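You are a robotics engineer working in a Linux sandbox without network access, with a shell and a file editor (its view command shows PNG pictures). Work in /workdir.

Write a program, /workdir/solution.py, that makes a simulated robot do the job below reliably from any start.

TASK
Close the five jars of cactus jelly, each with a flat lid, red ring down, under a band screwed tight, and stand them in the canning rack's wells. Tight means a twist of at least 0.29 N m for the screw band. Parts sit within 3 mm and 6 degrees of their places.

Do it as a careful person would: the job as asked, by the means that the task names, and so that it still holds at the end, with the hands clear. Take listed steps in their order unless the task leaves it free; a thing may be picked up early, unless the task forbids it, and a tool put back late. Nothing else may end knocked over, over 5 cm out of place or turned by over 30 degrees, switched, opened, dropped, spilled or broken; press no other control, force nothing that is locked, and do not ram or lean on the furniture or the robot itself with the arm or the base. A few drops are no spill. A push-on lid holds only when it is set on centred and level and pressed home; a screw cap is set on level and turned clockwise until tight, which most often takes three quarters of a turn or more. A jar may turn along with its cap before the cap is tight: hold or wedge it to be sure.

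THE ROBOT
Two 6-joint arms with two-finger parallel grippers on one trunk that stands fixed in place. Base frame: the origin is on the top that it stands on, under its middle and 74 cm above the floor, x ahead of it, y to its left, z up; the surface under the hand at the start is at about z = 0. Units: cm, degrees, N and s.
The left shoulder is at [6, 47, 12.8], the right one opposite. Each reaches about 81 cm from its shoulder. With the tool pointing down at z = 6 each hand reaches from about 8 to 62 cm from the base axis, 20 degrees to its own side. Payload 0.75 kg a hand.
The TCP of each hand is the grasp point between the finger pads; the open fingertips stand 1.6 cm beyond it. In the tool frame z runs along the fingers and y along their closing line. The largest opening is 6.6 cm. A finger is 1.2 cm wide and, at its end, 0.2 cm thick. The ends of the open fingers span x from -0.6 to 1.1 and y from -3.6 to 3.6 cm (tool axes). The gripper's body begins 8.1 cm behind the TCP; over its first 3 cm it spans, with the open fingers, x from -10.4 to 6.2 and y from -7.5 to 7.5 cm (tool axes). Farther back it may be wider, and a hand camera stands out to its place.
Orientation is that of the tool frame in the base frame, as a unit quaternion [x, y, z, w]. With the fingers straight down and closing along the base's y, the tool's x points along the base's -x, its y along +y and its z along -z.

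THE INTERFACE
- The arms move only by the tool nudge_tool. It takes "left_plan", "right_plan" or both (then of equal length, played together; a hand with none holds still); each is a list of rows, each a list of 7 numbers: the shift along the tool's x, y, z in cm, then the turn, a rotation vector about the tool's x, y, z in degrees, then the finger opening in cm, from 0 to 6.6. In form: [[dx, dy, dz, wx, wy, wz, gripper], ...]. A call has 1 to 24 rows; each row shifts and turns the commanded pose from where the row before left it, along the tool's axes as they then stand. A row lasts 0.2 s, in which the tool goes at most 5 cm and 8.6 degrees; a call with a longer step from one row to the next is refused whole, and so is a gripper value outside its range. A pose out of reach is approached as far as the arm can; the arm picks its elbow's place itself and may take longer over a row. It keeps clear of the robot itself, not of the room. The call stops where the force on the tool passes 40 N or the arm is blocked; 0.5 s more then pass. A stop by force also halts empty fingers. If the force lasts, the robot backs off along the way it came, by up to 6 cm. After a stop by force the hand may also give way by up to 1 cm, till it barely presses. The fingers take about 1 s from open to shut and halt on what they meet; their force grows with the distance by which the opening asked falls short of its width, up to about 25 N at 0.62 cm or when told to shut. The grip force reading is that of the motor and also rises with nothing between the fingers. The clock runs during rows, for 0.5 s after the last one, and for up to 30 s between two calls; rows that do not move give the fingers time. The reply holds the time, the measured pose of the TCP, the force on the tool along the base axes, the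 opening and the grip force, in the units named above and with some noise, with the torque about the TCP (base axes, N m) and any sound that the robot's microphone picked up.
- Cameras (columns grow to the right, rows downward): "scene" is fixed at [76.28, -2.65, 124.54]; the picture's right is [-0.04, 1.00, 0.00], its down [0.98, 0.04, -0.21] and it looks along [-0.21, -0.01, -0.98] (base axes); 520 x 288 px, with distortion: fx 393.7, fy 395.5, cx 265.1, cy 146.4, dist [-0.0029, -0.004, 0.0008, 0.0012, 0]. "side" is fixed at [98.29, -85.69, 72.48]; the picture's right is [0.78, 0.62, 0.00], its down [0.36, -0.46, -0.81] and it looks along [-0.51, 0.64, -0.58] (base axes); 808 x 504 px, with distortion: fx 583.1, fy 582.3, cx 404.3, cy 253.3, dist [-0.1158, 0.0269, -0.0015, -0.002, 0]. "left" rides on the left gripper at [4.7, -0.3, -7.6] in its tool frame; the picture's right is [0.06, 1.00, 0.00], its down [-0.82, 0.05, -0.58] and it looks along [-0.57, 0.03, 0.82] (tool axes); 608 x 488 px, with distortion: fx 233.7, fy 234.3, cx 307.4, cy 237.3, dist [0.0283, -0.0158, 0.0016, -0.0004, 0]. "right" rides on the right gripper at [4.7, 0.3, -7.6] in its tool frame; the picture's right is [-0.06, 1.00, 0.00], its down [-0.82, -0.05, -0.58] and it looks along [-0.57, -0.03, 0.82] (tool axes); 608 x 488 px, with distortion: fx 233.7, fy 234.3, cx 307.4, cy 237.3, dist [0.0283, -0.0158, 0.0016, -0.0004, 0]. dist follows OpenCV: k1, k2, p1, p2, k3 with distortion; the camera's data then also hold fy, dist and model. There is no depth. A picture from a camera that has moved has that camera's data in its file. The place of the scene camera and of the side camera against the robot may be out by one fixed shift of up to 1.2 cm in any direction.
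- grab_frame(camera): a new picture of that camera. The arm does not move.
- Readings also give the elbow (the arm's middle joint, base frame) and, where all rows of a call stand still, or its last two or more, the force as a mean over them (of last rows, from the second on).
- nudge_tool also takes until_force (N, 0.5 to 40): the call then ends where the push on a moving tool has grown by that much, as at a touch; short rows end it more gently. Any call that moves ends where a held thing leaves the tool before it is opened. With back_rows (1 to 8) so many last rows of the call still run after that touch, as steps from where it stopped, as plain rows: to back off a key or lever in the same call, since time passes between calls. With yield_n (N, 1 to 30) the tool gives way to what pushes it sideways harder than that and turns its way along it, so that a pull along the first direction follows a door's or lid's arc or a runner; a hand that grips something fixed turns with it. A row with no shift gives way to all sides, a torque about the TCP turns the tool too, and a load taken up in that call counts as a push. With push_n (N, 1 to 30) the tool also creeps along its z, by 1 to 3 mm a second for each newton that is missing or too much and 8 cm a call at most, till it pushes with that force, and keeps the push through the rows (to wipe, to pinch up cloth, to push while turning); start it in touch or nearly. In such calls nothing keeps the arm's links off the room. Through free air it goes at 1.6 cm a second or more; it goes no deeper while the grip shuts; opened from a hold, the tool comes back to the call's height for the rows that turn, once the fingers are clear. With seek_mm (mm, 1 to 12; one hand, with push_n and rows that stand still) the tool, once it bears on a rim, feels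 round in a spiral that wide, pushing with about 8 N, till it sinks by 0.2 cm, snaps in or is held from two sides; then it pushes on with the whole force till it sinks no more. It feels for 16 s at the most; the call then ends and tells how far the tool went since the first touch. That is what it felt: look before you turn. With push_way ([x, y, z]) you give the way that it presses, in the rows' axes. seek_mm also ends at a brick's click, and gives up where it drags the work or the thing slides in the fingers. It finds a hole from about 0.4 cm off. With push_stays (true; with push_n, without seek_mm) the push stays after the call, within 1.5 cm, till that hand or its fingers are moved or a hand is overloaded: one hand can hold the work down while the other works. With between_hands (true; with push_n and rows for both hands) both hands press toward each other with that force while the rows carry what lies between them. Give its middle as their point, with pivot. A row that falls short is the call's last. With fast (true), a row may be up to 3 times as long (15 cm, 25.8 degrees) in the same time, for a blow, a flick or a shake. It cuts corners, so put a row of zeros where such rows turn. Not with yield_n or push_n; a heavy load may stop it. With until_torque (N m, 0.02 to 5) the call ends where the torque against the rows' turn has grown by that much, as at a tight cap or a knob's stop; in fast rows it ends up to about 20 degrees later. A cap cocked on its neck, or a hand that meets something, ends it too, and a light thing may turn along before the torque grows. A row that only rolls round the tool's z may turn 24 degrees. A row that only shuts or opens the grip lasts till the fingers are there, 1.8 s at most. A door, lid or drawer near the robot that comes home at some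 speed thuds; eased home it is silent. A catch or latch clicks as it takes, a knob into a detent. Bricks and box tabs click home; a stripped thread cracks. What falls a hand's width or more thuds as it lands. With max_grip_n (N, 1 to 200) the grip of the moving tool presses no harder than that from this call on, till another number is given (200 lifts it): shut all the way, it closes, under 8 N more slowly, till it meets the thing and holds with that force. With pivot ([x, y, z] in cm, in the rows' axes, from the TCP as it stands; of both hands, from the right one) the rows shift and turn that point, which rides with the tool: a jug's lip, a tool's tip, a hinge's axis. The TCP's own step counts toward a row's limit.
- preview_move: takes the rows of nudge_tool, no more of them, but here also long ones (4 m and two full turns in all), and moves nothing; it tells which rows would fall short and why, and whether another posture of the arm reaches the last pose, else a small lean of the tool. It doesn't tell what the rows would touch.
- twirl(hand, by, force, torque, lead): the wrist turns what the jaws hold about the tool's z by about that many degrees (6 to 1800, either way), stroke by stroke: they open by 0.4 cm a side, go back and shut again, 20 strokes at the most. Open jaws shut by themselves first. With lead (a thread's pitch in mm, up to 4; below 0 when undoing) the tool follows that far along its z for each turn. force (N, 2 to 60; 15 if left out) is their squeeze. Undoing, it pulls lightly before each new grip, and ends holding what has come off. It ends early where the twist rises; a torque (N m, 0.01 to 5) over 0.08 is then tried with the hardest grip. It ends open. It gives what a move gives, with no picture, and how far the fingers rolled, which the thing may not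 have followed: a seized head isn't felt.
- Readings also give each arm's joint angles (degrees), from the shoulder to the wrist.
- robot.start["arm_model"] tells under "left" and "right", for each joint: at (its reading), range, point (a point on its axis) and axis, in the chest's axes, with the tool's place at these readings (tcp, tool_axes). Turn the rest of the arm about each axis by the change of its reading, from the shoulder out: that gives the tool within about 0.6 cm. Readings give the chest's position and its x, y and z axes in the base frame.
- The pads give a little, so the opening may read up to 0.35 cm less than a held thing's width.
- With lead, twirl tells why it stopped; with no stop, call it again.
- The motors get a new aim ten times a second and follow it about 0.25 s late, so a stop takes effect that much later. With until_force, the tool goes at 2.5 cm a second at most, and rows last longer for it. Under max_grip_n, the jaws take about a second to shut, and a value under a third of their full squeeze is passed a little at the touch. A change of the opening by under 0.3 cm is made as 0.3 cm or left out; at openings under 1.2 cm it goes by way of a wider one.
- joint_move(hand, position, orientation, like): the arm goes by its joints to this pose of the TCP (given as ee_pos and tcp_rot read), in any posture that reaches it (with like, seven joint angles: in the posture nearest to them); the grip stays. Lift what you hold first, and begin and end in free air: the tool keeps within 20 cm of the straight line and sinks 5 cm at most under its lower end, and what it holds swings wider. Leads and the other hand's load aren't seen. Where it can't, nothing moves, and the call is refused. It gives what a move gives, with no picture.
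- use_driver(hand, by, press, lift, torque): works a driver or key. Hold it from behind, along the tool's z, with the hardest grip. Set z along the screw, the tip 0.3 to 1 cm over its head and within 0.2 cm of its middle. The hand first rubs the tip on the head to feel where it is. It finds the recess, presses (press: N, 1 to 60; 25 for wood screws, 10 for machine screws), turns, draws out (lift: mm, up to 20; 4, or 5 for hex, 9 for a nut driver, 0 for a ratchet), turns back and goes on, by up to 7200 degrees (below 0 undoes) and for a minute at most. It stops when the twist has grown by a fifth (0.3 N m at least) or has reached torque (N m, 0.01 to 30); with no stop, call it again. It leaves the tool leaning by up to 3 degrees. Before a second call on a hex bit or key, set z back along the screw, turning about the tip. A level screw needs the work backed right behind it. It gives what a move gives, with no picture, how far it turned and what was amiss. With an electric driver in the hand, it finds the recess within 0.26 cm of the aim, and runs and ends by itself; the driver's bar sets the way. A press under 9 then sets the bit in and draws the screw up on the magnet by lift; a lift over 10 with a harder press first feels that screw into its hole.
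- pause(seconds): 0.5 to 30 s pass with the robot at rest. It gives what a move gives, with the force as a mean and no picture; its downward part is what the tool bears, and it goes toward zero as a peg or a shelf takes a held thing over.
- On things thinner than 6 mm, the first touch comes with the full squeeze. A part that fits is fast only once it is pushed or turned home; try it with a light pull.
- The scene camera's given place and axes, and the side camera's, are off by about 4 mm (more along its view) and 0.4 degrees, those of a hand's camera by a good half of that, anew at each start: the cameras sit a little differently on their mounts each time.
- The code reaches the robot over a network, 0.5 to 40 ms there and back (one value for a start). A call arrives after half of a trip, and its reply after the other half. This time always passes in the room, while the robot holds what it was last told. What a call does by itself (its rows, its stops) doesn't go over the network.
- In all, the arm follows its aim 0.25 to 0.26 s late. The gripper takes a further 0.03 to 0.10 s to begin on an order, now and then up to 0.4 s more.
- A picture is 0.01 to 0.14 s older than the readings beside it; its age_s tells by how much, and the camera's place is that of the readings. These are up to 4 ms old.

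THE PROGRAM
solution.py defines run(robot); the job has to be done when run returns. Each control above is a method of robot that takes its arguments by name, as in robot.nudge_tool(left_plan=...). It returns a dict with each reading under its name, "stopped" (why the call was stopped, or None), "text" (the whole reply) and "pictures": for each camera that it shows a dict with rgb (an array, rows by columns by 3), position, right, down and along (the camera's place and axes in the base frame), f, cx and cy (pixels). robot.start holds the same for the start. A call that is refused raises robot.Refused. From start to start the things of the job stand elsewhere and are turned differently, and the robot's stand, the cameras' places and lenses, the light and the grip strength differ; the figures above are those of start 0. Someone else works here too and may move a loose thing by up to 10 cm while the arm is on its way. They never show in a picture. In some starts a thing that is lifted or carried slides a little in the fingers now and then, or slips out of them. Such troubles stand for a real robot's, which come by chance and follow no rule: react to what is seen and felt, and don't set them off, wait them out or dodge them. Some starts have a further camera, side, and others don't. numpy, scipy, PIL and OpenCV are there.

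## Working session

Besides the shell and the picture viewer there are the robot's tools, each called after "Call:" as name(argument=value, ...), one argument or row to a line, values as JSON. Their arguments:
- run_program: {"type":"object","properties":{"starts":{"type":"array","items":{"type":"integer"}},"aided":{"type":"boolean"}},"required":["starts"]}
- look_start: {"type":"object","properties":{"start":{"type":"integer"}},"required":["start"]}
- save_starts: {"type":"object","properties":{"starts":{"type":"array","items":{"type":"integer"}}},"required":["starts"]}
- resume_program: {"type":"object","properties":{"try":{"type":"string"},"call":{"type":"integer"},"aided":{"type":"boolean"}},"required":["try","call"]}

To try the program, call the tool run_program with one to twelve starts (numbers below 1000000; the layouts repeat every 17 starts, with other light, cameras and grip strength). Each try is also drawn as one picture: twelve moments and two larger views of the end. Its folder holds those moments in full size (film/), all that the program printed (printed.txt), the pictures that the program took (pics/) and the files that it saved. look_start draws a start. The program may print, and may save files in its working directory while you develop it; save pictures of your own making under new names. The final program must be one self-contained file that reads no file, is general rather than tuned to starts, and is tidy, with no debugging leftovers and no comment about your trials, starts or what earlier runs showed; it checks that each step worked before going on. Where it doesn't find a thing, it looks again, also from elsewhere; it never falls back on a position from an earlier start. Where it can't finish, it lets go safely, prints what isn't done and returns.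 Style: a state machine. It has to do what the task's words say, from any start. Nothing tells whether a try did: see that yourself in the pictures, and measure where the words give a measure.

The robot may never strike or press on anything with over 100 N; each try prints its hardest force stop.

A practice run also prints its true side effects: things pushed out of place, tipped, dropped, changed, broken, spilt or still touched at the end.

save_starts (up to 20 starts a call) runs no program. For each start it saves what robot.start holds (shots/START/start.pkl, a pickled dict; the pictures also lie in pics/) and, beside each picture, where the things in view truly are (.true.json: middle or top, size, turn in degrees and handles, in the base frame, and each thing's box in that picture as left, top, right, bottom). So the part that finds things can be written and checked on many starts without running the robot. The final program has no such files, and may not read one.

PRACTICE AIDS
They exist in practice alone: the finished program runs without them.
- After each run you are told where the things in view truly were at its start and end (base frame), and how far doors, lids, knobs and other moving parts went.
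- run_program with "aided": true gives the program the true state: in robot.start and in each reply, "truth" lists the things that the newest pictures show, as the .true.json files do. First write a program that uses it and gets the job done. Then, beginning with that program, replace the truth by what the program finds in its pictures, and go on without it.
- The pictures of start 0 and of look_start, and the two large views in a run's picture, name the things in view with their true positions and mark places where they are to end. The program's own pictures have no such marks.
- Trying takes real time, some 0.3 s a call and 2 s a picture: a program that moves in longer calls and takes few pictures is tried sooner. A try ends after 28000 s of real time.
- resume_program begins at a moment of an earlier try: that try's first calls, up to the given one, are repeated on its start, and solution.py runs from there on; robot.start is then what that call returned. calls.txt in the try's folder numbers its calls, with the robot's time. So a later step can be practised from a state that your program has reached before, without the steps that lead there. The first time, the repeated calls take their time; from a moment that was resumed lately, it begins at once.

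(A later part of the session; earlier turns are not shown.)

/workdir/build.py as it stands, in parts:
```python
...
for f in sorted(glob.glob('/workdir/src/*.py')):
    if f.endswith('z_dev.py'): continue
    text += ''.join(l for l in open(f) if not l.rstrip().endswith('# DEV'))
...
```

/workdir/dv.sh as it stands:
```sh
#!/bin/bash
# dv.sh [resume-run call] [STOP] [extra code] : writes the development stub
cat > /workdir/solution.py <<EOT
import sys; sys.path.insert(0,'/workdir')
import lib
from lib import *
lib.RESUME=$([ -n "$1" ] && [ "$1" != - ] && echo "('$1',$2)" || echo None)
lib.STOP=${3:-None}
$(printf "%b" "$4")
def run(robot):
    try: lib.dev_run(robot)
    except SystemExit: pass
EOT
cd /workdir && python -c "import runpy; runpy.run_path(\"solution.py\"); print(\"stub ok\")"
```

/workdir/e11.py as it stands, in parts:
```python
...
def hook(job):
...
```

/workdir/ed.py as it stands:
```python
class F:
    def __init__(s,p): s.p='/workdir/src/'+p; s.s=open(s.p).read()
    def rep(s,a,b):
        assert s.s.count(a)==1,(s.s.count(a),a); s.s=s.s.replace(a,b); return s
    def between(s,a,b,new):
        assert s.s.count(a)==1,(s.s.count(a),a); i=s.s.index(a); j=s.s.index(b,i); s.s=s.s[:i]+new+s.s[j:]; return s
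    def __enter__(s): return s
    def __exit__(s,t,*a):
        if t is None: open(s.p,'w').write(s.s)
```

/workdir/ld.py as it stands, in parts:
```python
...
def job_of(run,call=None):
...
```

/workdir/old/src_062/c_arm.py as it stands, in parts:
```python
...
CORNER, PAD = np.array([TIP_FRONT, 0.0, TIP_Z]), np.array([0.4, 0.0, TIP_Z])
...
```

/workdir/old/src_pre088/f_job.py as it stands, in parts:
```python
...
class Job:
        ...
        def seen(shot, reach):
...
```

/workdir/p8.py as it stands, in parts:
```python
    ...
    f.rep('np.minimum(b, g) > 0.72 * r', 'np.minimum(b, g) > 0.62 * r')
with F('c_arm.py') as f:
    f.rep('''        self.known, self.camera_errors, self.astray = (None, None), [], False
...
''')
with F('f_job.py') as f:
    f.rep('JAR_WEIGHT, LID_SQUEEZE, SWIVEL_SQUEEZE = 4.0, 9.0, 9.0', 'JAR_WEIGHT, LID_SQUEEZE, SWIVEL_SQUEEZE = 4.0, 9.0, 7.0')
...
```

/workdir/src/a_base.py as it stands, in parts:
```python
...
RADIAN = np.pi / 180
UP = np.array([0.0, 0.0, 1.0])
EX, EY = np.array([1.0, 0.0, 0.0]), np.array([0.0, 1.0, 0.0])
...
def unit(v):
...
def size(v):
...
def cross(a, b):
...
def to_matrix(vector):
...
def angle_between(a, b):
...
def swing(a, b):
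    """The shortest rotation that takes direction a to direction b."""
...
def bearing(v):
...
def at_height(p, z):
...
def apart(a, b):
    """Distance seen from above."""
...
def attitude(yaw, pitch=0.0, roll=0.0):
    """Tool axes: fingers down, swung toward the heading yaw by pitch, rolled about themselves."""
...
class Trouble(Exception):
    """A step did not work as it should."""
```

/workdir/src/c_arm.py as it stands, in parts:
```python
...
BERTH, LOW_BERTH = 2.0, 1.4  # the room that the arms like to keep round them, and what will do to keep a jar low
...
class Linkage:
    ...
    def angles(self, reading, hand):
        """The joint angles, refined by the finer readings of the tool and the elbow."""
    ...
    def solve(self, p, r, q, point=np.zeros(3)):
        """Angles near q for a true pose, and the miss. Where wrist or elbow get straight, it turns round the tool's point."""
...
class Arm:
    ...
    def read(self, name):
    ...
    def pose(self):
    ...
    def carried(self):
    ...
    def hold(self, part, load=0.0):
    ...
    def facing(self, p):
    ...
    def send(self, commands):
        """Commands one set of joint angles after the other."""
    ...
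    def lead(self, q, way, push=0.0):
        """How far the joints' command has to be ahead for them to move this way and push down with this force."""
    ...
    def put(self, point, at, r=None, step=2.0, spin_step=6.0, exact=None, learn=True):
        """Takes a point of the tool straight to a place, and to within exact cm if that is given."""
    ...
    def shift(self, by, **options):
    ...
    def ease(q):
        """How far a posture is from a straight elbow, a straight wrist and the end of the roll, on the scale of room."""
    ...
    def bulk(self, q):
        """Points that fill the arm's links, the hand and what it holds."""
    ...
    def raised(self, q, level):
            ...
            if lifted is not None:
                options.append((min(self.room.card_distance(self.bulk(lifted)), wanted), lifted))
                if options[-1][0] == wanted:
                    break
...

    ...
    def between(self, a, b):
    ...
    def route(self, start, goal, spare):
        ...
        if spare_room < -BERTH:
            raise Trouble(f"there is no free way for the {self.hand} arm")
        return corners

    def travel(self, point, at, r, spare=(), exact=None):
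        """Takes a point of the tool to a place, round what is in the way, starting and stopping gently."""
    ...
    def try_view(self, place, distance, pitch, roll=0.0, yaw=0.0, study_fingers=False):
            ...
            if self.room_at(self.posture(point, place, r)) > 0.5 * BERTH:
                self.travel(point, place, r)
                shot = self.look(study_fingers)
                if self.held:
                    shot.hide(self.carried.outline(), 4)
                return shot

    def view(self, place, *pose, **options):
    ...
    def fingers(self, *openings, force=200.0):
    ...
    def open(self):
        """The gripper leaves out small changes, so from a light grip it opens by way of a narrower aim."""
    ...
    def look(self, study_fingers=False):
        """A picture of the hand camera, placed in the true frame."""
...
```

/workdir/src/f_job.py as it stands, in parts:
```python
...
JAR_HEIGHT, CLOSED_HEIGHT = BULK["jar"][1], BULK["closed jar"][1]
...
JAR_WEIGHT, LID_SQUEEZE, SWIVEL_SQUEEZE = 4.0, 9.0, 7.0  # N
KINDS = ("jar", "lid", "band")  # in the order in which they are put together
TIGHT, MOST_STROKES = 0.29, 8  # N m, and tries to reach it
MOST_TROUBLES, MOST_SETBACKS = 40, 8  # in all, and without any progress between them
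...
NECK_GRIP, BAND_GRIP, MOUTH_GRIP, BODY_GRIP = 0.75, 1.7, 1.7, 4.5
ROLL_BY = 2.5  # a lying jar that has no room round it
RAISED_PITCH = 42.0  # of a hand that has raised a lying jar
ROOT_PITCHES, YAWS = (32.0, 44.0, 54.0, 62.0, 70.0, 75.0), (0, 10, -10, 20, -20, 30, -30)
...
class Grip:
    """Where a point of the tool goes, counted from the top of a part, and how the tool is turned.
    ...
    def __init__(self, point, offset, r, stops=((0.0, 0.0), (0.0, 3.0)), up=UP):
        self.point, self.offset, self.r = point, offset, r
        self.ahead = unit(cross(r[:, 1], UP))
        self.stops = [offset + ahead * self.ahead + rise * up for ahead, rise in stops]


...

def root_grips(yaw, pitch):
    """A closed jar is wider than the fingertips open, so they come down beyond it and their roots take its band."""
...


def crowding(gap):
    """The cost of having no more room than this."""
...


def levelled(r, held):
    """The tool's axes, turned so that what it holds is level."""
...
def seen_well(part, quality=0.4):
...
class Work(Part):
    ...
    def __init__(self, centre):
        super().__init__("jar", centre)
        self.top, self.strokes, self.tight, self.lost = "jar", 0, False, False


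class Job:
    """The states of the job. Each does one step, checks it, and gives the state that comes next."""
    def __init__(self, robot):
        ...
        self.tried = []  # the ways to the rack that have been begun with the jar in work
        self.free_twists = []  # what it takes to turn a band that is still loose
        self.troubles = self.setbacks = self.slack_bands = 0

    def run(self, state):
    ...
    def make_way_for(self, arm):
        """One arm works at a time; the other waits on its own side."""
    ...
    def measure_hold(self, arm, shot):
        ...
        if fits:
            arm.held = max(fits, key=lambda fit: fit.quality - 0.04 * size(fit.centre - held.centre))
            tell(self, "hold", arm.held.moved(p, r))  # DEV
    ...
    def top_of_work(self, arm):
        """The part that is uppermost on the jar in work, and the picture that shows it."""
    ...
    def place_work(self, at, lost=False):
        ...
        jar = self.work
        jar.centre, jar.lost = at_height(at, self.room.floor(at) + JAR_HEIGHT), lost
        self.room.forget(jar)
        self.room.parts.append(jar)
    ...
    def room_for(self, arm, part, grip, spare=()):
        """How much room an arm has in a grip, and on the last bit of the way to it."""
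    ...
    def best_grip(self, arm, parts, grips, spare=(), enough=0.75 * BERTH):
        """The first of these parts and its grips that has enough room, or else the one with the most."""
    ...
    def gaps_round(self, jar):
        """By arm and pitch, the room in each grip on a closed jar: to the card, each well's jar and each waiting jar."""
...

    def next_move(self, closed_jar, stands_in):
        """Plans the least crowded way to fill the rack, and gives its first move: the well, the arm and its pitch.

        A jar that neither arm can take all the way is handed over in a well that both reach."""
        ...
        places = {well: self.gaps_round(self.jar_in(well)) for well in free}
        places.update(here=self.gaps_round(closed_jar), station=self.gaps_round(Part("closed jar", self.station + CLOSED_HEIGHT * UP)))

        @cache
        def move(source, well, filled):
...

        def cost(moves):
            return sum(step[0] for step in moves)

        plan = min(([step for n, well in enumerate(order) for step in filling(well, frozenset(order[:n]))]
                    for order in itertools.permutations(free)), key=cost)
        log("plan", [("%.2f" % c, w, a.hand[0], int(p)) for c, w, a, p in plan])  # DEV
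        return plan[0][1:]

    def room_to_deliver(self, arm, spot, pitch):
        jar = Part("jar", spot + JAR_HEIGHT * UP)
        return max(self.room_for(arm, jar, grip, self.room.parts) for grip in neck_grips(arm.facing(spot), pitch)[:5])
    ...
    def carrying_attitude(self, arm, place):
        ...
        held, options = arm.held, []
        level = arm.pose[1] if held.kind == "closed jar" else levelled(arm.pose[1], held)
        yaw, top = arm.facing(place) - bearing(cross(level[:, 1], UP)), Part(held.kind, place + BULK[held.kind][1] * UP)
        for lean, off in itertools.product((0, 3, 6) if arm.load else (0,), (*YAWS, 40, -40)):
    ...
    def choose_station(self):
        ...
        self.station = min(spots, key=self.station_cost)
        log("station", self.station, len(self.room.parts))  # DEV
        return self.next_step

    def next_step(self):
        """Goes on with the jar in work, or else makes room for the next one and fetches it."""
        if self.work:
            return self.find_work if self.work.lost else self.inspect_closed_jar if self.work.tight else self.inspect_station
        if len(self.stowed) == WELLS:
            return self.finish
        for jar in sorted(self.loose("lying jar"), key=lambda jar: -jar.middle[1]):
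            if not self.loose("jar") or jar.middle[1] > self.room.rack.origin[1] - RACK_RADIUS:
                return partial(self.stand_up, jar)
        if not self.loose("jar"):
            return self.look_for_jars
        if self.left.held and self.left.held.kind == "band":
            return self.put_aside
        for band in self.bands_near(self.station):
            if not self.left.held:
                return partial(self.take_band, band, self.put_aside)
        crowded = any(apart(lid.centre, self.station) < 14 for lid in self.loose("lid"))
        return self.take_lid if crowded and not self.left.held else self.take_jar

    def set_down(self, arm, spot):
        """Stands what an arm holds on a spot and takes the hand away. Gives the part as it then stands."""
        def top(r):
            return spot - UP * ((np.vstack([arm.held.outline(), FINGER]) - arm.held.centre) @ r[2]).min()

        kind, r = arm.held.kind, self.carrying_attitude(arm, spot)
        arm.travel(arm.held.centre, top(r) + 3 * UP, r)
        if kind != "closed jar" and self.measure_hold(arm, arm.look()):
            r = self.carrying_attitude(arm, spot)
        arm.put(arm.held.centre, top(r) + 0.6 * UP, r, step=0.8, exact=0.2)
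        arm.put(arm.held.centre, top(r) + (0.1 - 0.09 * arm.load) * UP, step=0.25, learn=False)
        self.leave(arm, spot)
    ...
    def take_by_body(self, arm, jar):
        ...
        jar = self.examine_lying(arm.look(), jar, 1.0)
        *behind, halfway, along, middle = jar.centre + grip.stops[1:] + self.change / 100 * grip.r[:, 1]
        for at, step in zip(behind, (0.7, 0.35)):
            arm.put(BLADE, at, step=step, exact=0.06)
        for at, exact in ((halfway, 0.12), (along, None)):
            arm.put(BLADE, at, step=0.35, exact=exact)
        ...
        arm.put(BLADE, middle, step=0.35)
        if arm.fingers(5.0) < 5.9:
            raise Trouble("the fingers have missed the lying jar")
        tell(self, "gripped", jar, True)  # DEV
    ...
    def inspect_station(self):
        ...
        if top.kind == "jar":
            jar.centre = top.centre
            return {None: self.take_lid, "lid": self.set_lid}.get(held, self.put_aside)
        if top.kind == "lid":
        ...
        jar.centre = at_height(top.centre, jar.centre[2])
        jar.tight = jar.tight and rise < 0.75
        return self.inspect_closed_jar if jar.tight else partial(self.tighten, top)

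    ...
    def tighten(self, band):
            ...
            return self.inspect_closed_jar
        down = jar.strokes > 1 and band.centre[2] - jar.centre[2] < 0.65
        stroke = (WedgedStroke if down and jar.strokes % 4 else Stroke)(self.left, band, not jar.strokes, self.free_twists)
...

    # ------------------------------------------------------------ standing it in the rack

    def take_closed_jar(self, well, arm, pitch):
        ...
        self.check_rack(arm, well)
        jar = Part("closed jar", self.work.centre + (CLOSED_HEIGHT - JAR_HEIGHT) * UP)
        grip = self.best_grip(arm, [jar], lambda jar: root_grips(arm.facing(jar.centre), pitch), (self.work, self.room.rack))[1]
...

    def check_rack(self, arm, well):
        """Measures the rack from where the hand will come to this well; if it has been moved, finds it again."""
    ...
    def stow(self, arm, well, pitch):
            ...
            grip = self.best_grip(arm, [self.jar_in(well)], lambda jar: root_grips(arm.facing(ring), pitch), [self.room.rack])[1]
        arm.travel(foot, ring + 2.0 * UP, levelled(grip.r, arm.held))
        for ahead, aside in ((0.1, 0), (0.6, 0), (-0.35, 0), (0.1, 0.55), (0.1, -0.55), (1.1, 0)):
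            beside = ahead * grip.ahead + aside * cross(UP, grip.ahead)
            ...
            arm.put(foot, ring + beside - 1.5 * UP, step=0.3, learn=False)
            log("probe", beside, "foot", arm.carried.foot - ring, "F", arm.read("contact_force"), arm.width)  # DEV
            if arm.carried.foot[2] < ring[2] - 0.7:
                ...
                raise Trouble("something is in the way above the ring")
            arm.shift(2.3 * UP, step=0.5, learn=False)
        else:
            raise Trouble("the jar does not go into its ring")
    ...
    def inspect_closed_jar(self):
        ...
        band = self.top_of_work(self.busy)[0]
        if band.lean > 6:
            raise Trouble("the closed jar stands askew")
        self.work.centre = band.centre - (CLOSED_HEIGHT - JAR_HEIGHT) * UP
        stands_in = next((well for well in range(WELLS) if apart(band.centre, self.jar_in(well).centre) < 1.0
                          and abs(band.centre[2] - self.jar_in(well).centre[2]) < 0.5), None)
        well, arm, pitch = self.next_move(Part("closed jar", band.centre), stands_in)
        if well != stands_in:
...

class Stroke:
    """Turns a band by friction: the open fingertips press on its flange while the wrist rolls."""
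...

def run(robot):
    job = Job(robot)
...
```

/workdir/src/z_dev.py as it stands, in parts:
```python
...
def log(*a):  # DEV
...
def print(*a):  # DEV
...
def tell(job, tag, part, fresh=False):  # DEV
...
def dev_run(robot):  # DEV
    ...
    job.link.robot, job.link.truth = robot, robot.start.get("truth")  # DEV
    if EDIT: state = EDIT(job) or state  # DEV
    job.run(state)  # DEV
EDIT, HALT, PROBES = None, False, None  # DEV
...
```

```bash
cd /workdir && cat > p9.py <<'E'
from ed import F
with F('f_job.py') as f:
    f.rep('TIGHT, MOST_STROKES = 0.29, 8  # N m, and tries to reach it','TIGHT, MOST_STROKES = 0.29, 12  # N m, and tries to reach it')
    f.rep('ROLL_BY = 2.5  # a lying jar that has no room round it','ROLL_BY, DRAW_BY = 2.5, 3.6  # a lying jar that has no room round it, and a rack that is out of reach')
    f.rep('self.ahead = unit(cross(r[:, 1], UP))\n        self.stops','self.ahead = unit(cross(r[:, 1], up))\n        self.stops')
    f.between('def root_grips(','def crowding(','''def root_grips(yaw, pitch, up=UP, stops=((0.0, 0.0), (0.0, 4.6))):
    """A closed jar is wider than the fingertips open, so they come down beyond it and their roots take its band."""
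    return [Grip(ROOT, -BAND_GRIP * up, swing(UP, up) @ attitude(yaw + off, pitch), stops, up) for off in YAWS]


def ring_hooks(way, yaw):
    """The shut fingertips dip into a ring of the rack and draw it this way."""
    for pitch, off in itertools.product((20, 32, 44), (0, 30, -30)):
        grip = Grip(PAD - 1.4 * UP, 0 * UP, attitude(yaw + off, pitch))
        grip.stops = [ahead * way + up * UP for ahead, up in ((1, 5), (1, 0), (DRAW_BY + 2.7, 0), (DRAW_BY + 1, 0), (DRAW_BY + 1, 5))]
        yield grip


''')
    f.rep('''def levelled(r, held):''','''def cost(moves):
    return sum(move[0] for move in moves)


def twist_of(readings):
    """The twist that a band has taken, by the greatest of these readings."""
    return sum(sorted(readings)[-4:]) / 4


def levelled(r, held):''')
    f.rep('''        self.top, self.strokes, self.tight, self.lost = "jar", 0, False, False
''','''        self.top, self.strokes, self.twists = "jar", 0, []
        self.tight = self.lost = self.wedged = False
''')
    f.rep('''        self.free_twists = []  # what it takes to turn a band that is still loose
''','''        self.feel = Feel()
''')
    f.rep('''fit.quality - 0.04 * size(fit.centre - held.centre))''','''fit.quality - 0.07 * size(fit.centre - held.centre)
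                           - 0.002 * angle_between(fit.normal, held.normal))''')
    f.rep('''        jar.centre, jar.lost = at_height(at, self.room.floor(at) + JAR_HEIGHT), lost
''','''        jar.centre, jar.normal, jar.lost = at_height(at, self.room.floor(at) + JAR_HEIGHT), UP, lost
''')
    f.rep('''    def next_move(self, closed_jar, stands_in):
        """Plans the least crowded way to fill the rack, and gives its first move: the well, the arm and its pitch.
''','''    def plan(self, closed_jar=None, stands_in=None):
        """The least crowded way to fill the rack, as moves: the cost, the well, the arm and its pitch.
''')
    f.rep('''        places.update(here=self.gaps_round(closed_jar), station=self.gaps_round(Part("closed jar", self.station + CLOSED_HEIGHT * UP)))
''','''        places["station"] = self.gaps_round(Part("closed jar", self.station + CLOSED_HEIGHT * UP))
        places["here"] = self.gaps_round(closed_jar) if closed_jar else places["station"]
''')
    f.between('''        def cost(moves):
            return sum(step[0]''','''        plan = min(''','')
    f.rep('''        return plan[0][1:]''','''        return plan''')
    f.rep('''        level = arm.pose[1] if held.kind == "closed jar" else levelled(arm.pose[1], held)
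''','''        level = levelled(arm.pose[1], held)
''')
    f.rep('''        log("station", self.station, len(self.room.parts))  # DEV
        return self.next_step
''','''        log("station", self.station, len(self.room.parts))  # DEV
        return self.draw_rack if max(move[0] for move in self.plan()) > 1.0 else self.next_step

    def draw_rack(self):
        """Where a well is beyond the easy reach of both hands, the empty rack is drawn a little nearer."""
        room, rack = self.room, self.room.rack

        def drawn(ring):
            return Spot(*(rack.origin + DRAW_BY * unit(at_height(ring - rack.origin, 0)))[:2], rack.yaw)

        def cost_after(ring):
            room.rack = drawn(ring)
            blocked = max(room.mat.inside(room.rack.origin, MAT_SIZE), room.board.inside(room.rack.origin, BOARD_SIZE)) > -RACK_RADIUS
            moves, room.rack = [(np.inf,)] if blocked else self.plan(), rack
            return cost(moves)

        ring = Part("well", min(wells_of(rack), key=cost_after))
        goal = drawn(ring.centre)
        hooks = [(arm, grip) for arm in self.arms for grip in ring_hooks(unit(goal.origin - rack.origin), arm.facing(ring.centre))]
        arm, grip = max(hooks, key=lambda hook: min(self.room_for(hook[0], ring, hook[1], [rack]), BERTH))
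        self.make_way_for(arm).fingers(0.0)
        above, *sweep = ring.centre + grip.stops
        arm.travel(grip.point, above, grip.r, exact=0.2)
        for at, step in zip(sweep, (0.6, 0.25, 0.5, 0.8)):
            arm.put(grip.point, at, step=step)
            log("draw", arm.pose[0] + arm.pose[1] @ grip.point - at, arm.read("contact_force"))  # DEV
        arm.open()
        room.rack = find_rack(arm.view(at_height(goal.origin, WELL_HEIGHT), 26, 25), goal, 4.0)
        log("drawn", room.rack.origin - rack.origin, room.rack.yaw - rack.yaw, room.rack.origin)  # DEV
        if apart(room.rack.origin, goal.origin) > DRAW_BY / 2:
            raise Trouble("the rack has not come along")
        return self.next_step
''')
    f.between('''        for at, exact in ((halfway, 0.12), (along, None)):''','''        if arm.fingers(5.0) < 5.9:
            raise Trouble("the fingers have missed the lying jar")''','''        arm.put(BLADE, halfway, step=0.35, exact=0.12)
        foot = locate(arm.look(), "jar's foot", jar.foot, -jar.normal, 0.9, 0.6, 5.0)
        log("foot", (foot.centre - jar.foot) @ turn(UP, bearing(jar.normal)), foot.quality, foot.shown)  # DEV
        tell(self, "    ", jar)  # DEV
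        if not seen_well(foot, 0.25):
            arm.put(BLADE, behind[-1], step=0.5)
            raise Trouble("the fingers have pushed the lying jar along")
        for at in (along, middle):
            arm.put(BLADE, at, step=0.35)
''')
    f.rep(''' + grip.stops[1:] + self.change / 100 * grip.r[:, 1]''',''' + grip.stops[1:] + self.change / 150 * grip.r[:, 1]''')
    f.rep('''            jar.centre = top.centre
            return {None: self.take_lid''','''            rim = self.room.floor(top.centre) + JAR_HEIGHT
            jar.centre = top.centre if abs(top.centre[2] - rim) < 0.4 and top.lean < 3 else locate(
                shot, "jar", on_plane(shot, top.centre, rim), UP, 0.6, 0.3, 2.0).centre
            return {None: self.take_lid''')
    f.between('''        down = jar.strokes > 1 and''','''    # ------------------------------------------------------------ standing it''','''        down = jar.strokes > 0 and band.centre[2] - jar.centre[2] < 0.65
        jar.wedged = down and not jar.wedged and (len(jar.twists) > 2 or jar.strokes > 3)
        stroke = (WedgedStroke if jar.wedged else Stroke)(self.left, band, jar, self.feel)
        stroke.press()
        stroke.turn(15 if down else 30)
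        stroke.lift()
        log("twists" + " wedged" * jar.wedged, np.array(jar.twists), self.feel.free_twist, self.feel.offset)  # DEV
        jar.tight = twist_of(jar.twists) > TIGHT + 0.03
        if jar.tight:
            print(f"Band {len(self.stowed) + 1} has taken a twist of {twist_of(jar.twists):.2f} N m.")
        return self.inspect_station

''')
    f.between('''        jar = Part("closed jar", self.work.centre + (CLOSED_HEIGHT''','''    def check_rack(''','''        jar = self.work.closed
        grip = self.best_grip(arm, [jar], lambda jar: root_grips(arm.facing(jar.centre), pitch), (self.work, self.room.rack))[1]
        self.lift_closed_jar(arm, grip, pitch)
        return partial(self.stow, arm, well, pitch)

    def right_closed_jar(self):
        """A closed jar that leans is taken along its own axis, from whichever side has room, and stood up."""
        jar, stops = self.work.closed, ((0.0, 0.0), (0.0, 5.0), (-6.0, 10.0))
        ways = [(arm, grip, pitch) for arm, pitch, yaw in itertools.product(self.arms, (44, 32, 54), range(0, 360, 72))
                for grip in root_grips(yaw, pitch, jar.normal, stops)]
        rooms = [min(self.room_for(arm, jar, grip, [self.work]), BERTH) - 0.3 * self.tried.count((arm, pitch)) for arm, grip, pitch in ways]
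        arm, grip, pitch = ways[int(np.argmax(rooms))]
        log("askew", arm.hand, pitch, grip.r[:, 2], max(rooms))  # DEV
        if max(rooms) < -0.4:
            raise Trouble("the closed jar leans where no hand has room to take it")
        self.tried.append((arm, pitch))
        self.make_way_for(arm).open()
        self.lift_closed_jar(arm, grip, pitch)
        return partial(self.bring_jar, arm)

    def lift_closed_jar(self, arm, grip, pitch):
        jar = self.work.closed
        up, clear = jar.normal, max(jar.normal @ grip.r @ (ROOT - PAD), 0.0)
        for back, rise, reach, spare in ((6.0, 5.0, 2.0, []), (0.07 * (pitch - 30), max(2.5, 0.15 * pitch - 6.8), 0.8, [self.work])):
            arm.travel(ROOT, jar.centre - back * grip.ahead + (clear + rise) * up, grip.r, spare, exact=0.15)
            band = locate(arm.look(), "band", jar.centre, up, reach, 0.4 * reach, 2.0)
            log("closed", band.centre - jar.centre, "q %.2f %.2f" % (band.quality, band.shown))  # DEV
            if not seen_well(band):
                raise Trouble("the closed jar is not where it was")
            jar.centre = band.centre
        arm.put(ROOT, jar.centre + (clear + 0.3) * up, step=0.7, exact=0.06)
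        arm.put(ROOT, jar.centre + 0.3 * up, step=0.35, exact=0.1)
        arm.put(ROOT, jar.centre + grip.offset, step=0.3)
        log("at", arm.pose[0] + arm.pose[1] @ ROOT - jar.centre - grip.offset, arm.read("contact_force"))  # DEV
        if not 5.9 < arm.fingers(5.0) < 6.5:
            log("w", arm.width)  # DEV
            raise Trouble("the fingers have missed the closed jar")
        self.room.forget(self.work)
        arm.hold(jar, JAR_WEIGHT)
        arm.held.centre -= EY * arm.held.centre[1]
        arm.shift(4.2 * unit(up + UP), step=0.6)

''')
    f.rep('''        self.tight = self.lost = self.wedged = False
''','''        self.tight = self.lost = self.wedged = False

    @property
    def closed(self):
        return Part("closed jar", self.centre + (CLOSED_HEIGHT - JAR_HEIGHT) * self.normal, self.normal)
''')
    f.rep('''        arm.travel(foot, ring + 2.0 * UP, levelled(grip.r, arm.held))
''','''        arm.travel(foot, ring + 3.2 * UP, levelled(grip.r, arm.held), exact=0.25)
''')
    f.rep('''            log("probe", beside,''','''            if -0.7 < arm.carried.foot[2] - ring[2] < -0.3:
                arm.shift(-0.7 * UP, step=0.3, learn=False)
            log("probe", beside,''')
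    f.rep('''            arm.shift(2.3 * UP, step=0.5, learn=False)
''','''            arm.put(foot, ring + beside + 0.8 * UP, step=0.5, learn=False)
''')
    f.between('''        if band.lean > 6:
            raise Trouble("the closed jar stands askew")''','''        stands_in = next(''','''        self.work.normal = band.normal if band.lean > 6 else UP
        self.work.centre = band.centre - (CLOSED_HEIGHT - JAR_HEIGHT) * self.work.normal
        if band.lean > 6:
            self.setbacks += 1
            return self.right_closed_jar if self.setbacks <= MOST_SETBACKS else self.finish
''')
    f.rep('''self.next_move(Part("closed jar", band.centre), stands_in)''','''self.plan(self.work.closed, stands_in)[0][1:]''')
    f.between('class Stroke:','def run(robot)','''class Feel:
    """What turning loose bands has shown: the twist that friction takes, and how far a band's axis is from where it is seen."""

    def __init__(self):
        self.free_twist, self.offset, self.twists = 0.15, np.zeros(3), []

    def learn(self, rolls, misses, twists):
        """Fingertips that stand off the band's middle are carried round its axis."""
        self.twists += twists[:4]
        self.free_twist = np.median(self.twists)
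        if len(rolls) > 4:
            circle = np.c_[np.ones(len(rolls)), np.exp(-1j * RADIAN * np.array(rolls))]
            axis = np.linalg.lstsq(circle, np.array(misses) @ [1, 1j, 0], rcond=None)[0][0]
            self.offset = np.clip(self.offset + [axis.real, axis.imag, 0], -0.3, 0.3)


class Stroke:
    """Turns a band by friction: the open fingertips press on its flange while the wrist rolls."""

    POINT, OPENING, DEPTH = np.array([0.2, 0.0, TIP_Z]), 6.25, 0.0
    FIRST, LAST, LIGHT, FIRM = -162.0, 160.0, 18.0, 28.0
    GYRO = 0.0  # DEV

    def __init__(self, arm, band, jar, feel):
        self.arm, self.jar, self.feel, self.centre, self.yaw = arm, jar, feel, band.centre, arm.facing(band.centre)
        self.roll, self.force, self.lopsided = self.FIRST, 0.0, 0.0
        self.shift, self.tilt, self.miss = np.zeros((3, 3))

    @property
    def going(self):
        """Whether the fingertips are still in their place and the band can do with more."""
        return self.roll < self.LAST and size(self.miss[:2]) < 0.65 and twist_of(self.jar.twists) < TIGHT + 0.08

    def command(self, roll, force):
        arm, r = self.arm, to_matrix(self.tilt) @ attitude(self.yaw, 0.0, roll)
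        near = arm.q + np.eye(6)[5] * (self.roll - roll) * np.sign(arm.model.axes[5, 2])
        q = arm.model.solve(self.centre + self.shift - r @ self.POINT, r, near, self.POINT)[0]
        return q + arm.lead(q, np.array([0, 1, 1, 0, 0, 0]) * min(force / 4, 1), force)

    def step(self, by, force):
        """Rolls on, then trims the pose by what is felt. Gives the twist against the roll."""
        arm, count, before = self.arm, max(2, int(abs(by) / 8) + 1), self.miss
        commands = [self.command(self.roll + by * k / count, self.force + (force - self.force) * k / count) for k in range(1, count + 1)]
        arm.send(commands + commands[-1:] * 3)
        self.roll, self.force = self.roll + by, force
        (p, r), torque = arm.pose, arm.read("ft_torque")
        self.miss, self.lopsided = p + r @ self.POINT - self.centre, torque @ r[:, 0]
        self.tilt += 0.3 * r[:, 0] * self.lopsided
        self.shift = np.r_[self.shift[:2] - 0.3 * self.miss[:2], self.miss[2]]
        self.shift += self.GYRO * (force > self.LIGHT and by > 5) * cross(UP, self.miss - before)  # DEV
        log("  roll %4d %2d" % (self.roll, force), "e", self.miss, "F", arm.read("contact_force"), "T", torque @ r, "w %.2f" % arm.width, angles(self))  # DEV
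        return -float(torque @ r[:, 2])

    def press(self):
        arm, r = self.arm, attitude(self.yaw, 0.0, self.FIRST)
        arm.travel(self.POINT, self.centre + 3 * UP, r, exact=0.15)
        band = locate(arm.look(), "band", self.centre, UP, 1.0, 0.5, 3.0)
        log("band", band.centre - self.centre, band.quality)  # DEV
        if not seen_well(band):
            raise Trouble("the band is not where it was")
        self.centre = band.centre + self.feel.offset
        arm.fingers(self.OPENING)
        arm.put(self.POINT, self.centre + 0.6 * UP, step=0.8, exact=0.06)
        arm.put(self.POINT, self.centre - self.DEPTH * UP, step=0.2, learn=False)
        self.jar.strokes += 1
        self.step(0, 8.0)
        self.step(0, self.LIGHT)

    def lift(self):
        self.step(0, 0.0)
        self.arm.put(self.POINT, self.centre + 3 * UP, attitude(self.yaw, 0.0, self.roll), step=1.0)

    def turn(self, stride):
        """Where the band is stiff, the hand goes on in short steps and presses harder."""
        twists, free, firm_steps = self.jar.twists, [], 2 * bool(self.jar.twists)
        most = len(twists) + 10
        while self.going and len(twists) < most:
            twist = self.step(min(10 if firm_steps else stride, self.LAST - self.roll), self.FIRM if firm_steps else self.LIGHT)
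            loose = self.jar.strokes == 1 and self.roll < self.FIRST + 130
            if not loose and twist > self.feel.free_twist + 0.12:
                twists.append(twist - self.feel.free_twist)
                firm_steps = 2
            elif firm_steps:
                firm_steps -= 1
            elif not twists:
                free.append((self.roll, self.miss, twist))
        if self.jar.strokes == 1 and free:
            self.feel.learn(*map(list, zip(*free)))


class WedgedStroke(Stroke):
    """The fingertips press on the lid, inside the flange, and are spread against the flange's edge."""

    POINT, OPENING, DEPTH = PAD, 4.6, 0.2

    def turn(self, stride):
        for count in range(10):
            self.step(3, self.FIRM)
            if count and abs(self.lopsided) < 0.35:
                self.arm.fingers(6.0)
                while self.going and self.roll < self.FIRST + 100 and self.arm.width < 5.3:
                    self.jar.twists.append(self.step(6, self.FIRM) - self.feel.free_twist)
                self.arm.fingers(self.OPENING)
                break


''')
with F('c_arm.py') as f:
    f.rep('''                options.append((min(self.room.card_distance(self.bulk(lifted)), wanted), lifted))
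''','''                options.append((min(self.room.card_distance(self.bulk(lifted)), wanted) + min(self.ease(lifted) - 1, 0), lifted))
''')
    f.rep('''            raise Trouble(f"there is no free way''','''            raise NoWay(f"there is no free way''')
    f.rep('''                self.travel(point, place, r)
                shot = self.look(study_fingers)
                if self.held:
                    shot.hide(self.carried.outline(), 4)
                return shot
''','''                with suppress(NoWay):
                    self.travel(point, place, r)
                    shot = self.look(study_fingers)
                    if self.held:
                        shot.hide(self.carried.outline(), 4)
                    return shot
''')
E
python p9.py; grep -n "class Trouble" -A4 src/*.py; grep -n "^def swing" -A8 src/a_base.py; grep -n "^class Part" -A48 src/*.py | cut -d- -f3-
```

```text
src/a_base.py:91:class Trouble(Exception):
src/a_base.py-92-    """A step did not work as it should."""
49:def swing(a, b):
50-    """The shortest rotation that takes direction a to direction b."""
51-    return turn(unit(cross(a, b)), angle_between(a, b))
52-
53-
54-def heading(degrees):
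55-    return turn(UP, degrees)[:, 0]
56-
57-
src/b_vision.py:209:class Part:
    """A round part: the middle of its top, its axis, and how well it fitted the picture that it was seen in."""

    def __init__(self, kind, centre, normal=UP, quality=0.0, shown=0.0):
        self.kind, self.centre, self.normal = kind, np.array(centre, float), np.array(normal, float)
        self.quality, self.shown = quality, shown

    @property
    def lean(self):
        return angle_between(self.normal, UP)

    @property
    def foot(self):
        return self.centre - BULK[self.kind][1] * self.normal

    @property
    def middle(self):
        return (self.centre + self.foot) / 2

    def moved(self, shift, rotation):
        return Part(self.kind, rotation @ self.centre + shift, rotation @ self.normal, self.quality, self.shown)

    def outline(self):
        radius, height = BULK[self.kind]
        levels = np.linspace(self.centre, self.foot, int(height / 3) + 2)
        return (levels[:, None] + radius * spokes(self.normal, 16)).reshape(-1, 3)

    def distance(self, points):
        radius, height = BULK[self.kind]
        along = (points - self.centre) @ self.normal
        out = np.linalg.norm(points - self.centre - along[:, None] * self.normal, axis=1) - radius
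        return beyond(np.c_[out, np.abs(along + height / 2) - height / 2])


def beyond(excess):
    """The distance from a solid, given how far points lie beyond each pair of its faces."""
    return np.linalg.norm(np.maximum(excess, 0), axis=1) + np.minimum(excess.max(1), 0)


def edges_of(kind, from_side=False):
    flank = FLANK if kind == "closed jar" or kind == "jar" and from_side else []
    return EDGES[kind] + [(radius, height - BULK[kind][1], *rest) for radius, height, *rest in flank]


def edge_points(shot, edge, centre, normal, count):
    radius, height, rounding, side = edge[:4]
    if side == WALL:
        toward = cross(cross(normal, shot.origin - centre), normal)
        angle = np.degrees(np.arccos(min(radius / size(toward), 1)))
```

```bash
cd /workdir && cat > p9.py <<'E'
from ed import F
with F('a_base.py') as f:
    f.rep('''    """A step did not work as it should."""
''','''    """A step did not work as it should."""


class NoWay(Trouble):
    """A move was not begun, since something stands in its way."""
''')
with F('f_job.py') as f:
    f.between('class Feel:','class Stroke:','''class Feel:
    """What turning loose bands has shown: the twist that friction takes, and how far a band's axis is from where it is seen."""

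    def __init__(self):
        self.twists, self.offset = [], np.zeros(3)

    @property
    def free_twist(self):
        return np.median(self.twists or 0.15)

    def find_axis(self, misses):
        """Fingertips that stand off a band's middle are carried round its axis. The misses are given by the roll."""
        circle = np.c_[np.ones(len(misses)), np.exp(-1j * RADIAN * np.array(list(misses)))]
        axis = np.linalg.lstsq(circle, np.array(list(misses.values())) @ [1, 1j, 0], rcond=None)[0][0]
        self.offset = np.clip(self.offset + [axis.real, axis.imag, 0], -0.3, 0.3)


''')
    f.between('''        twists, free, firm_steps =''','''class WedgedStroke''','''        twists, feel, first = self.jar.twists, self.feel, self.jar.strokes == 1
        misses, firm_steps, most = {}, 2 * bool(twists), len(twists) + 10
        while self.going and len(twists) < most:
            twist = self.step(min(10 if firm_steps else stride, self.LAST - self.roll), self.FIRM if firm_steps else self.LIGHT)
            firm_steps = max(firm_steps - 1, 0)
            if first and self.roll < self.FIRST + 130:
                feel.twists.append(twist)
            elif twist > feel.free_twist + 0.12:
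                twists.append(twist - feel.free_twist)
                firm_steps = 2
            if not twists:
                misses[self.roll] = self.miss
        if first and len(misses) > 4:
            feel.find_axis(misses)


''')
    f.rep('''        jar.tight = jar.tight and rise < 0.75
''','''        if rise > 0.75:
            jar.tight, jar.twists = False, []
''')
with F('z_dev.py') as f:
    f.rep('''    if EDIT: state''','''    if not hasattr(job, "feel"): job.feel = Feel(); job.feel.twists = job.free_twists  # DEV
    if job.work and not hasattr(job.work, "twists"): job.work.twists, job.work.wedged = [], False  # DEV
    if EDIT: state''')
E
python p9.py
cat > e22.py <<'E'
import lib,os
from lib import *
start=int(os.getcwd().split('start')[-1].split('_')[0]) if 'start' in os.getcwd() else 0
if start%17==14:
    lib.STOP=lambda job,name: 1 in job.stowed or len(job.stowed)>1
else:
    def inspect_closed_jar(self):
        for k in (0,0.8,-0.8,0.8,0,-0.8,0.8,0):
            lib.Stroke.GYRO=k
            try:
                band=self.top_of_work(self.left)[0]; self.work.centre=at_height(band.centre,self.work.centre[2])
                self.work.twists=[0.0]; lib.TIGHT=0.45
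                s=lib.Stroke(self.left,band,self.work,self.feel); s.press(); s.LAST=s.FIRST+90; s.turn(15); m=s.miss; s.lift()
                lib.log("EXP",k,np.array(self.work.twists[1:]),s.roll-s.FIRST,m)
            except Trouble as t:
                lib.log("EXP",k,t); self.left.withdraw()
        raise SystemExit
    lib.Job.inspect_closed_jar=inspect_closed_jar
E
python build.py w/check.py; ./dv.sh - - None "import e22"; python - <<'E'
from ld import *
import lib
lib.log=lambda *a: print(*a)
job=job_of('093_start210',706); job.feel=Feel()
job.work.normal=unit(np.array([43.3,-5.3,10.52])-np.array([45.1,-2.5,6.8])); job.work.centre=np.array([43.3,-5.3,10.52])-0.42*job.work.normal
class X(Exception): pass
def mw(arm): raise X
job.make_way_for=mw
import time;t=time.time()
try: job.right_closed_jar()
except X: print('ok',time.time()-t)
job=job_of('093_start218',365); job.work=None
try: job.draw_rack()
except X: print('ok',time.time()-t)
E
```

```text
unused in step {'before'}
unused in turn {'stride'}
2393 lines; longest 175
stub ok
askew right 44 [ 0.86  0.05 -0.51] 1.1971475927817525
ok 5.546096086502075
plan [('2.12', 0, 'r', 54), ('5.22', 1, 'r', 54), ('0.46', 3, 'l', 62), ('0.17', 4, 'r', 32), ('0.46', 3, 'l', 62), ('0.63', 2, 'l', 54)]
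plan [('2.74', 0, 'r', 54), ('0.26', 3, 'l', 54), ('4.11', 1, 'r', 70), ('0.26', 3, 'l', 54), ('0.22', 4, 'r', 44), ('0.26', 3, 'l', 54), ('0.55', 2, 'l', 44)]
plan [('2.03', 0, 'r', 54), ('0.62', 1, 'l', 62), ('0.23', 3, 'l', 44), ('0.17', 4, 'r', 32), ('0.23', 3, 'l', 44), ('0.40', 2, 'l', 32)]
plan [('2.03', 0, 'r', 54), ('3.85', 1, 'r', 54), ('0.41', 3, 'l', 62), ('0.17', 4, 'r', 32), ('0.44', 3, 'l', 62), ('0.58', 2, 'l', 54)]
Traceback (most recent call last):
  File "/workdir/src/c_arm.py", line 37, in call
    reply = getattr(self.robot, name)(**arguments)
            ~~~~~~~^^^^^^^^^^^^^^^^^^
AttributeError: 'NoneType' object has no attribute 'nudge_tool'

During handling of the above exception, another exception occurred:

Traceback (most recent call last):
  File "<stdin>", line 13, in <module>
  File "/workdir/src/f_job.py", line 468, in draw_rack
    self.make_way_for(arm).fingers(0.0)
    ~~~~~~~~~~~~~~~~~^^^^^
  File "/workdir/src/f_job.py", line 177, in make_way_for
    (self.left if arm is self.right else self.right).park()
    ~~~~~~~~~~~~~~~~~~~~~~~~~~~~~~~~~~~~~~~~~~~~~~~~~~~~~^^
  File "/workdir/src/c_arm.py", line 423, in park
    self.travel(PAD, at, attitude(0.0, 15.0))
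    ~~~~~~~~~~~^^^^^^^^^^^^^^^^^^^^^^^^^^^^^^
  File "/workdir/src/c_arm.py", line 394, in travel
    self.track(first + np.outer(np.cumsum(speeds) / speeds.sum(), last - first))
    ~~~~~~~~~~^^^^^^^^^^^^^^^^^^^^^^^^^^^^^^^^^^^^^^^^^^^^^^^^^^^^^^^^^^^^^^^^^^
  File "/workdir/src/c_arm.py", line 234, in track
    self.send(commands[int(len(ways) == 1):])
    ~~~~~~~~~^^^^^^^^^^^^^^^^^^^^^^^^^^^^^^^^
  File "/workdir/src/c_arm.py", line 218, in send
    self.play(rows)
    ~~~~~~~~~^^^^^^
  File "/workdir/src/c_arm.py", line 200, in play
    reply = self.link.call("nudge_tool", **{self.hand + "_plan": plan}, **options)
  File "/workdir/src/c_arm.py", line 38, in call
    except self.robot.Refused as refusal:
           ^^^^^^^^^^^^^^^^^^
AttributeError: 'NoneType' object has no attribute 'Refused'
```

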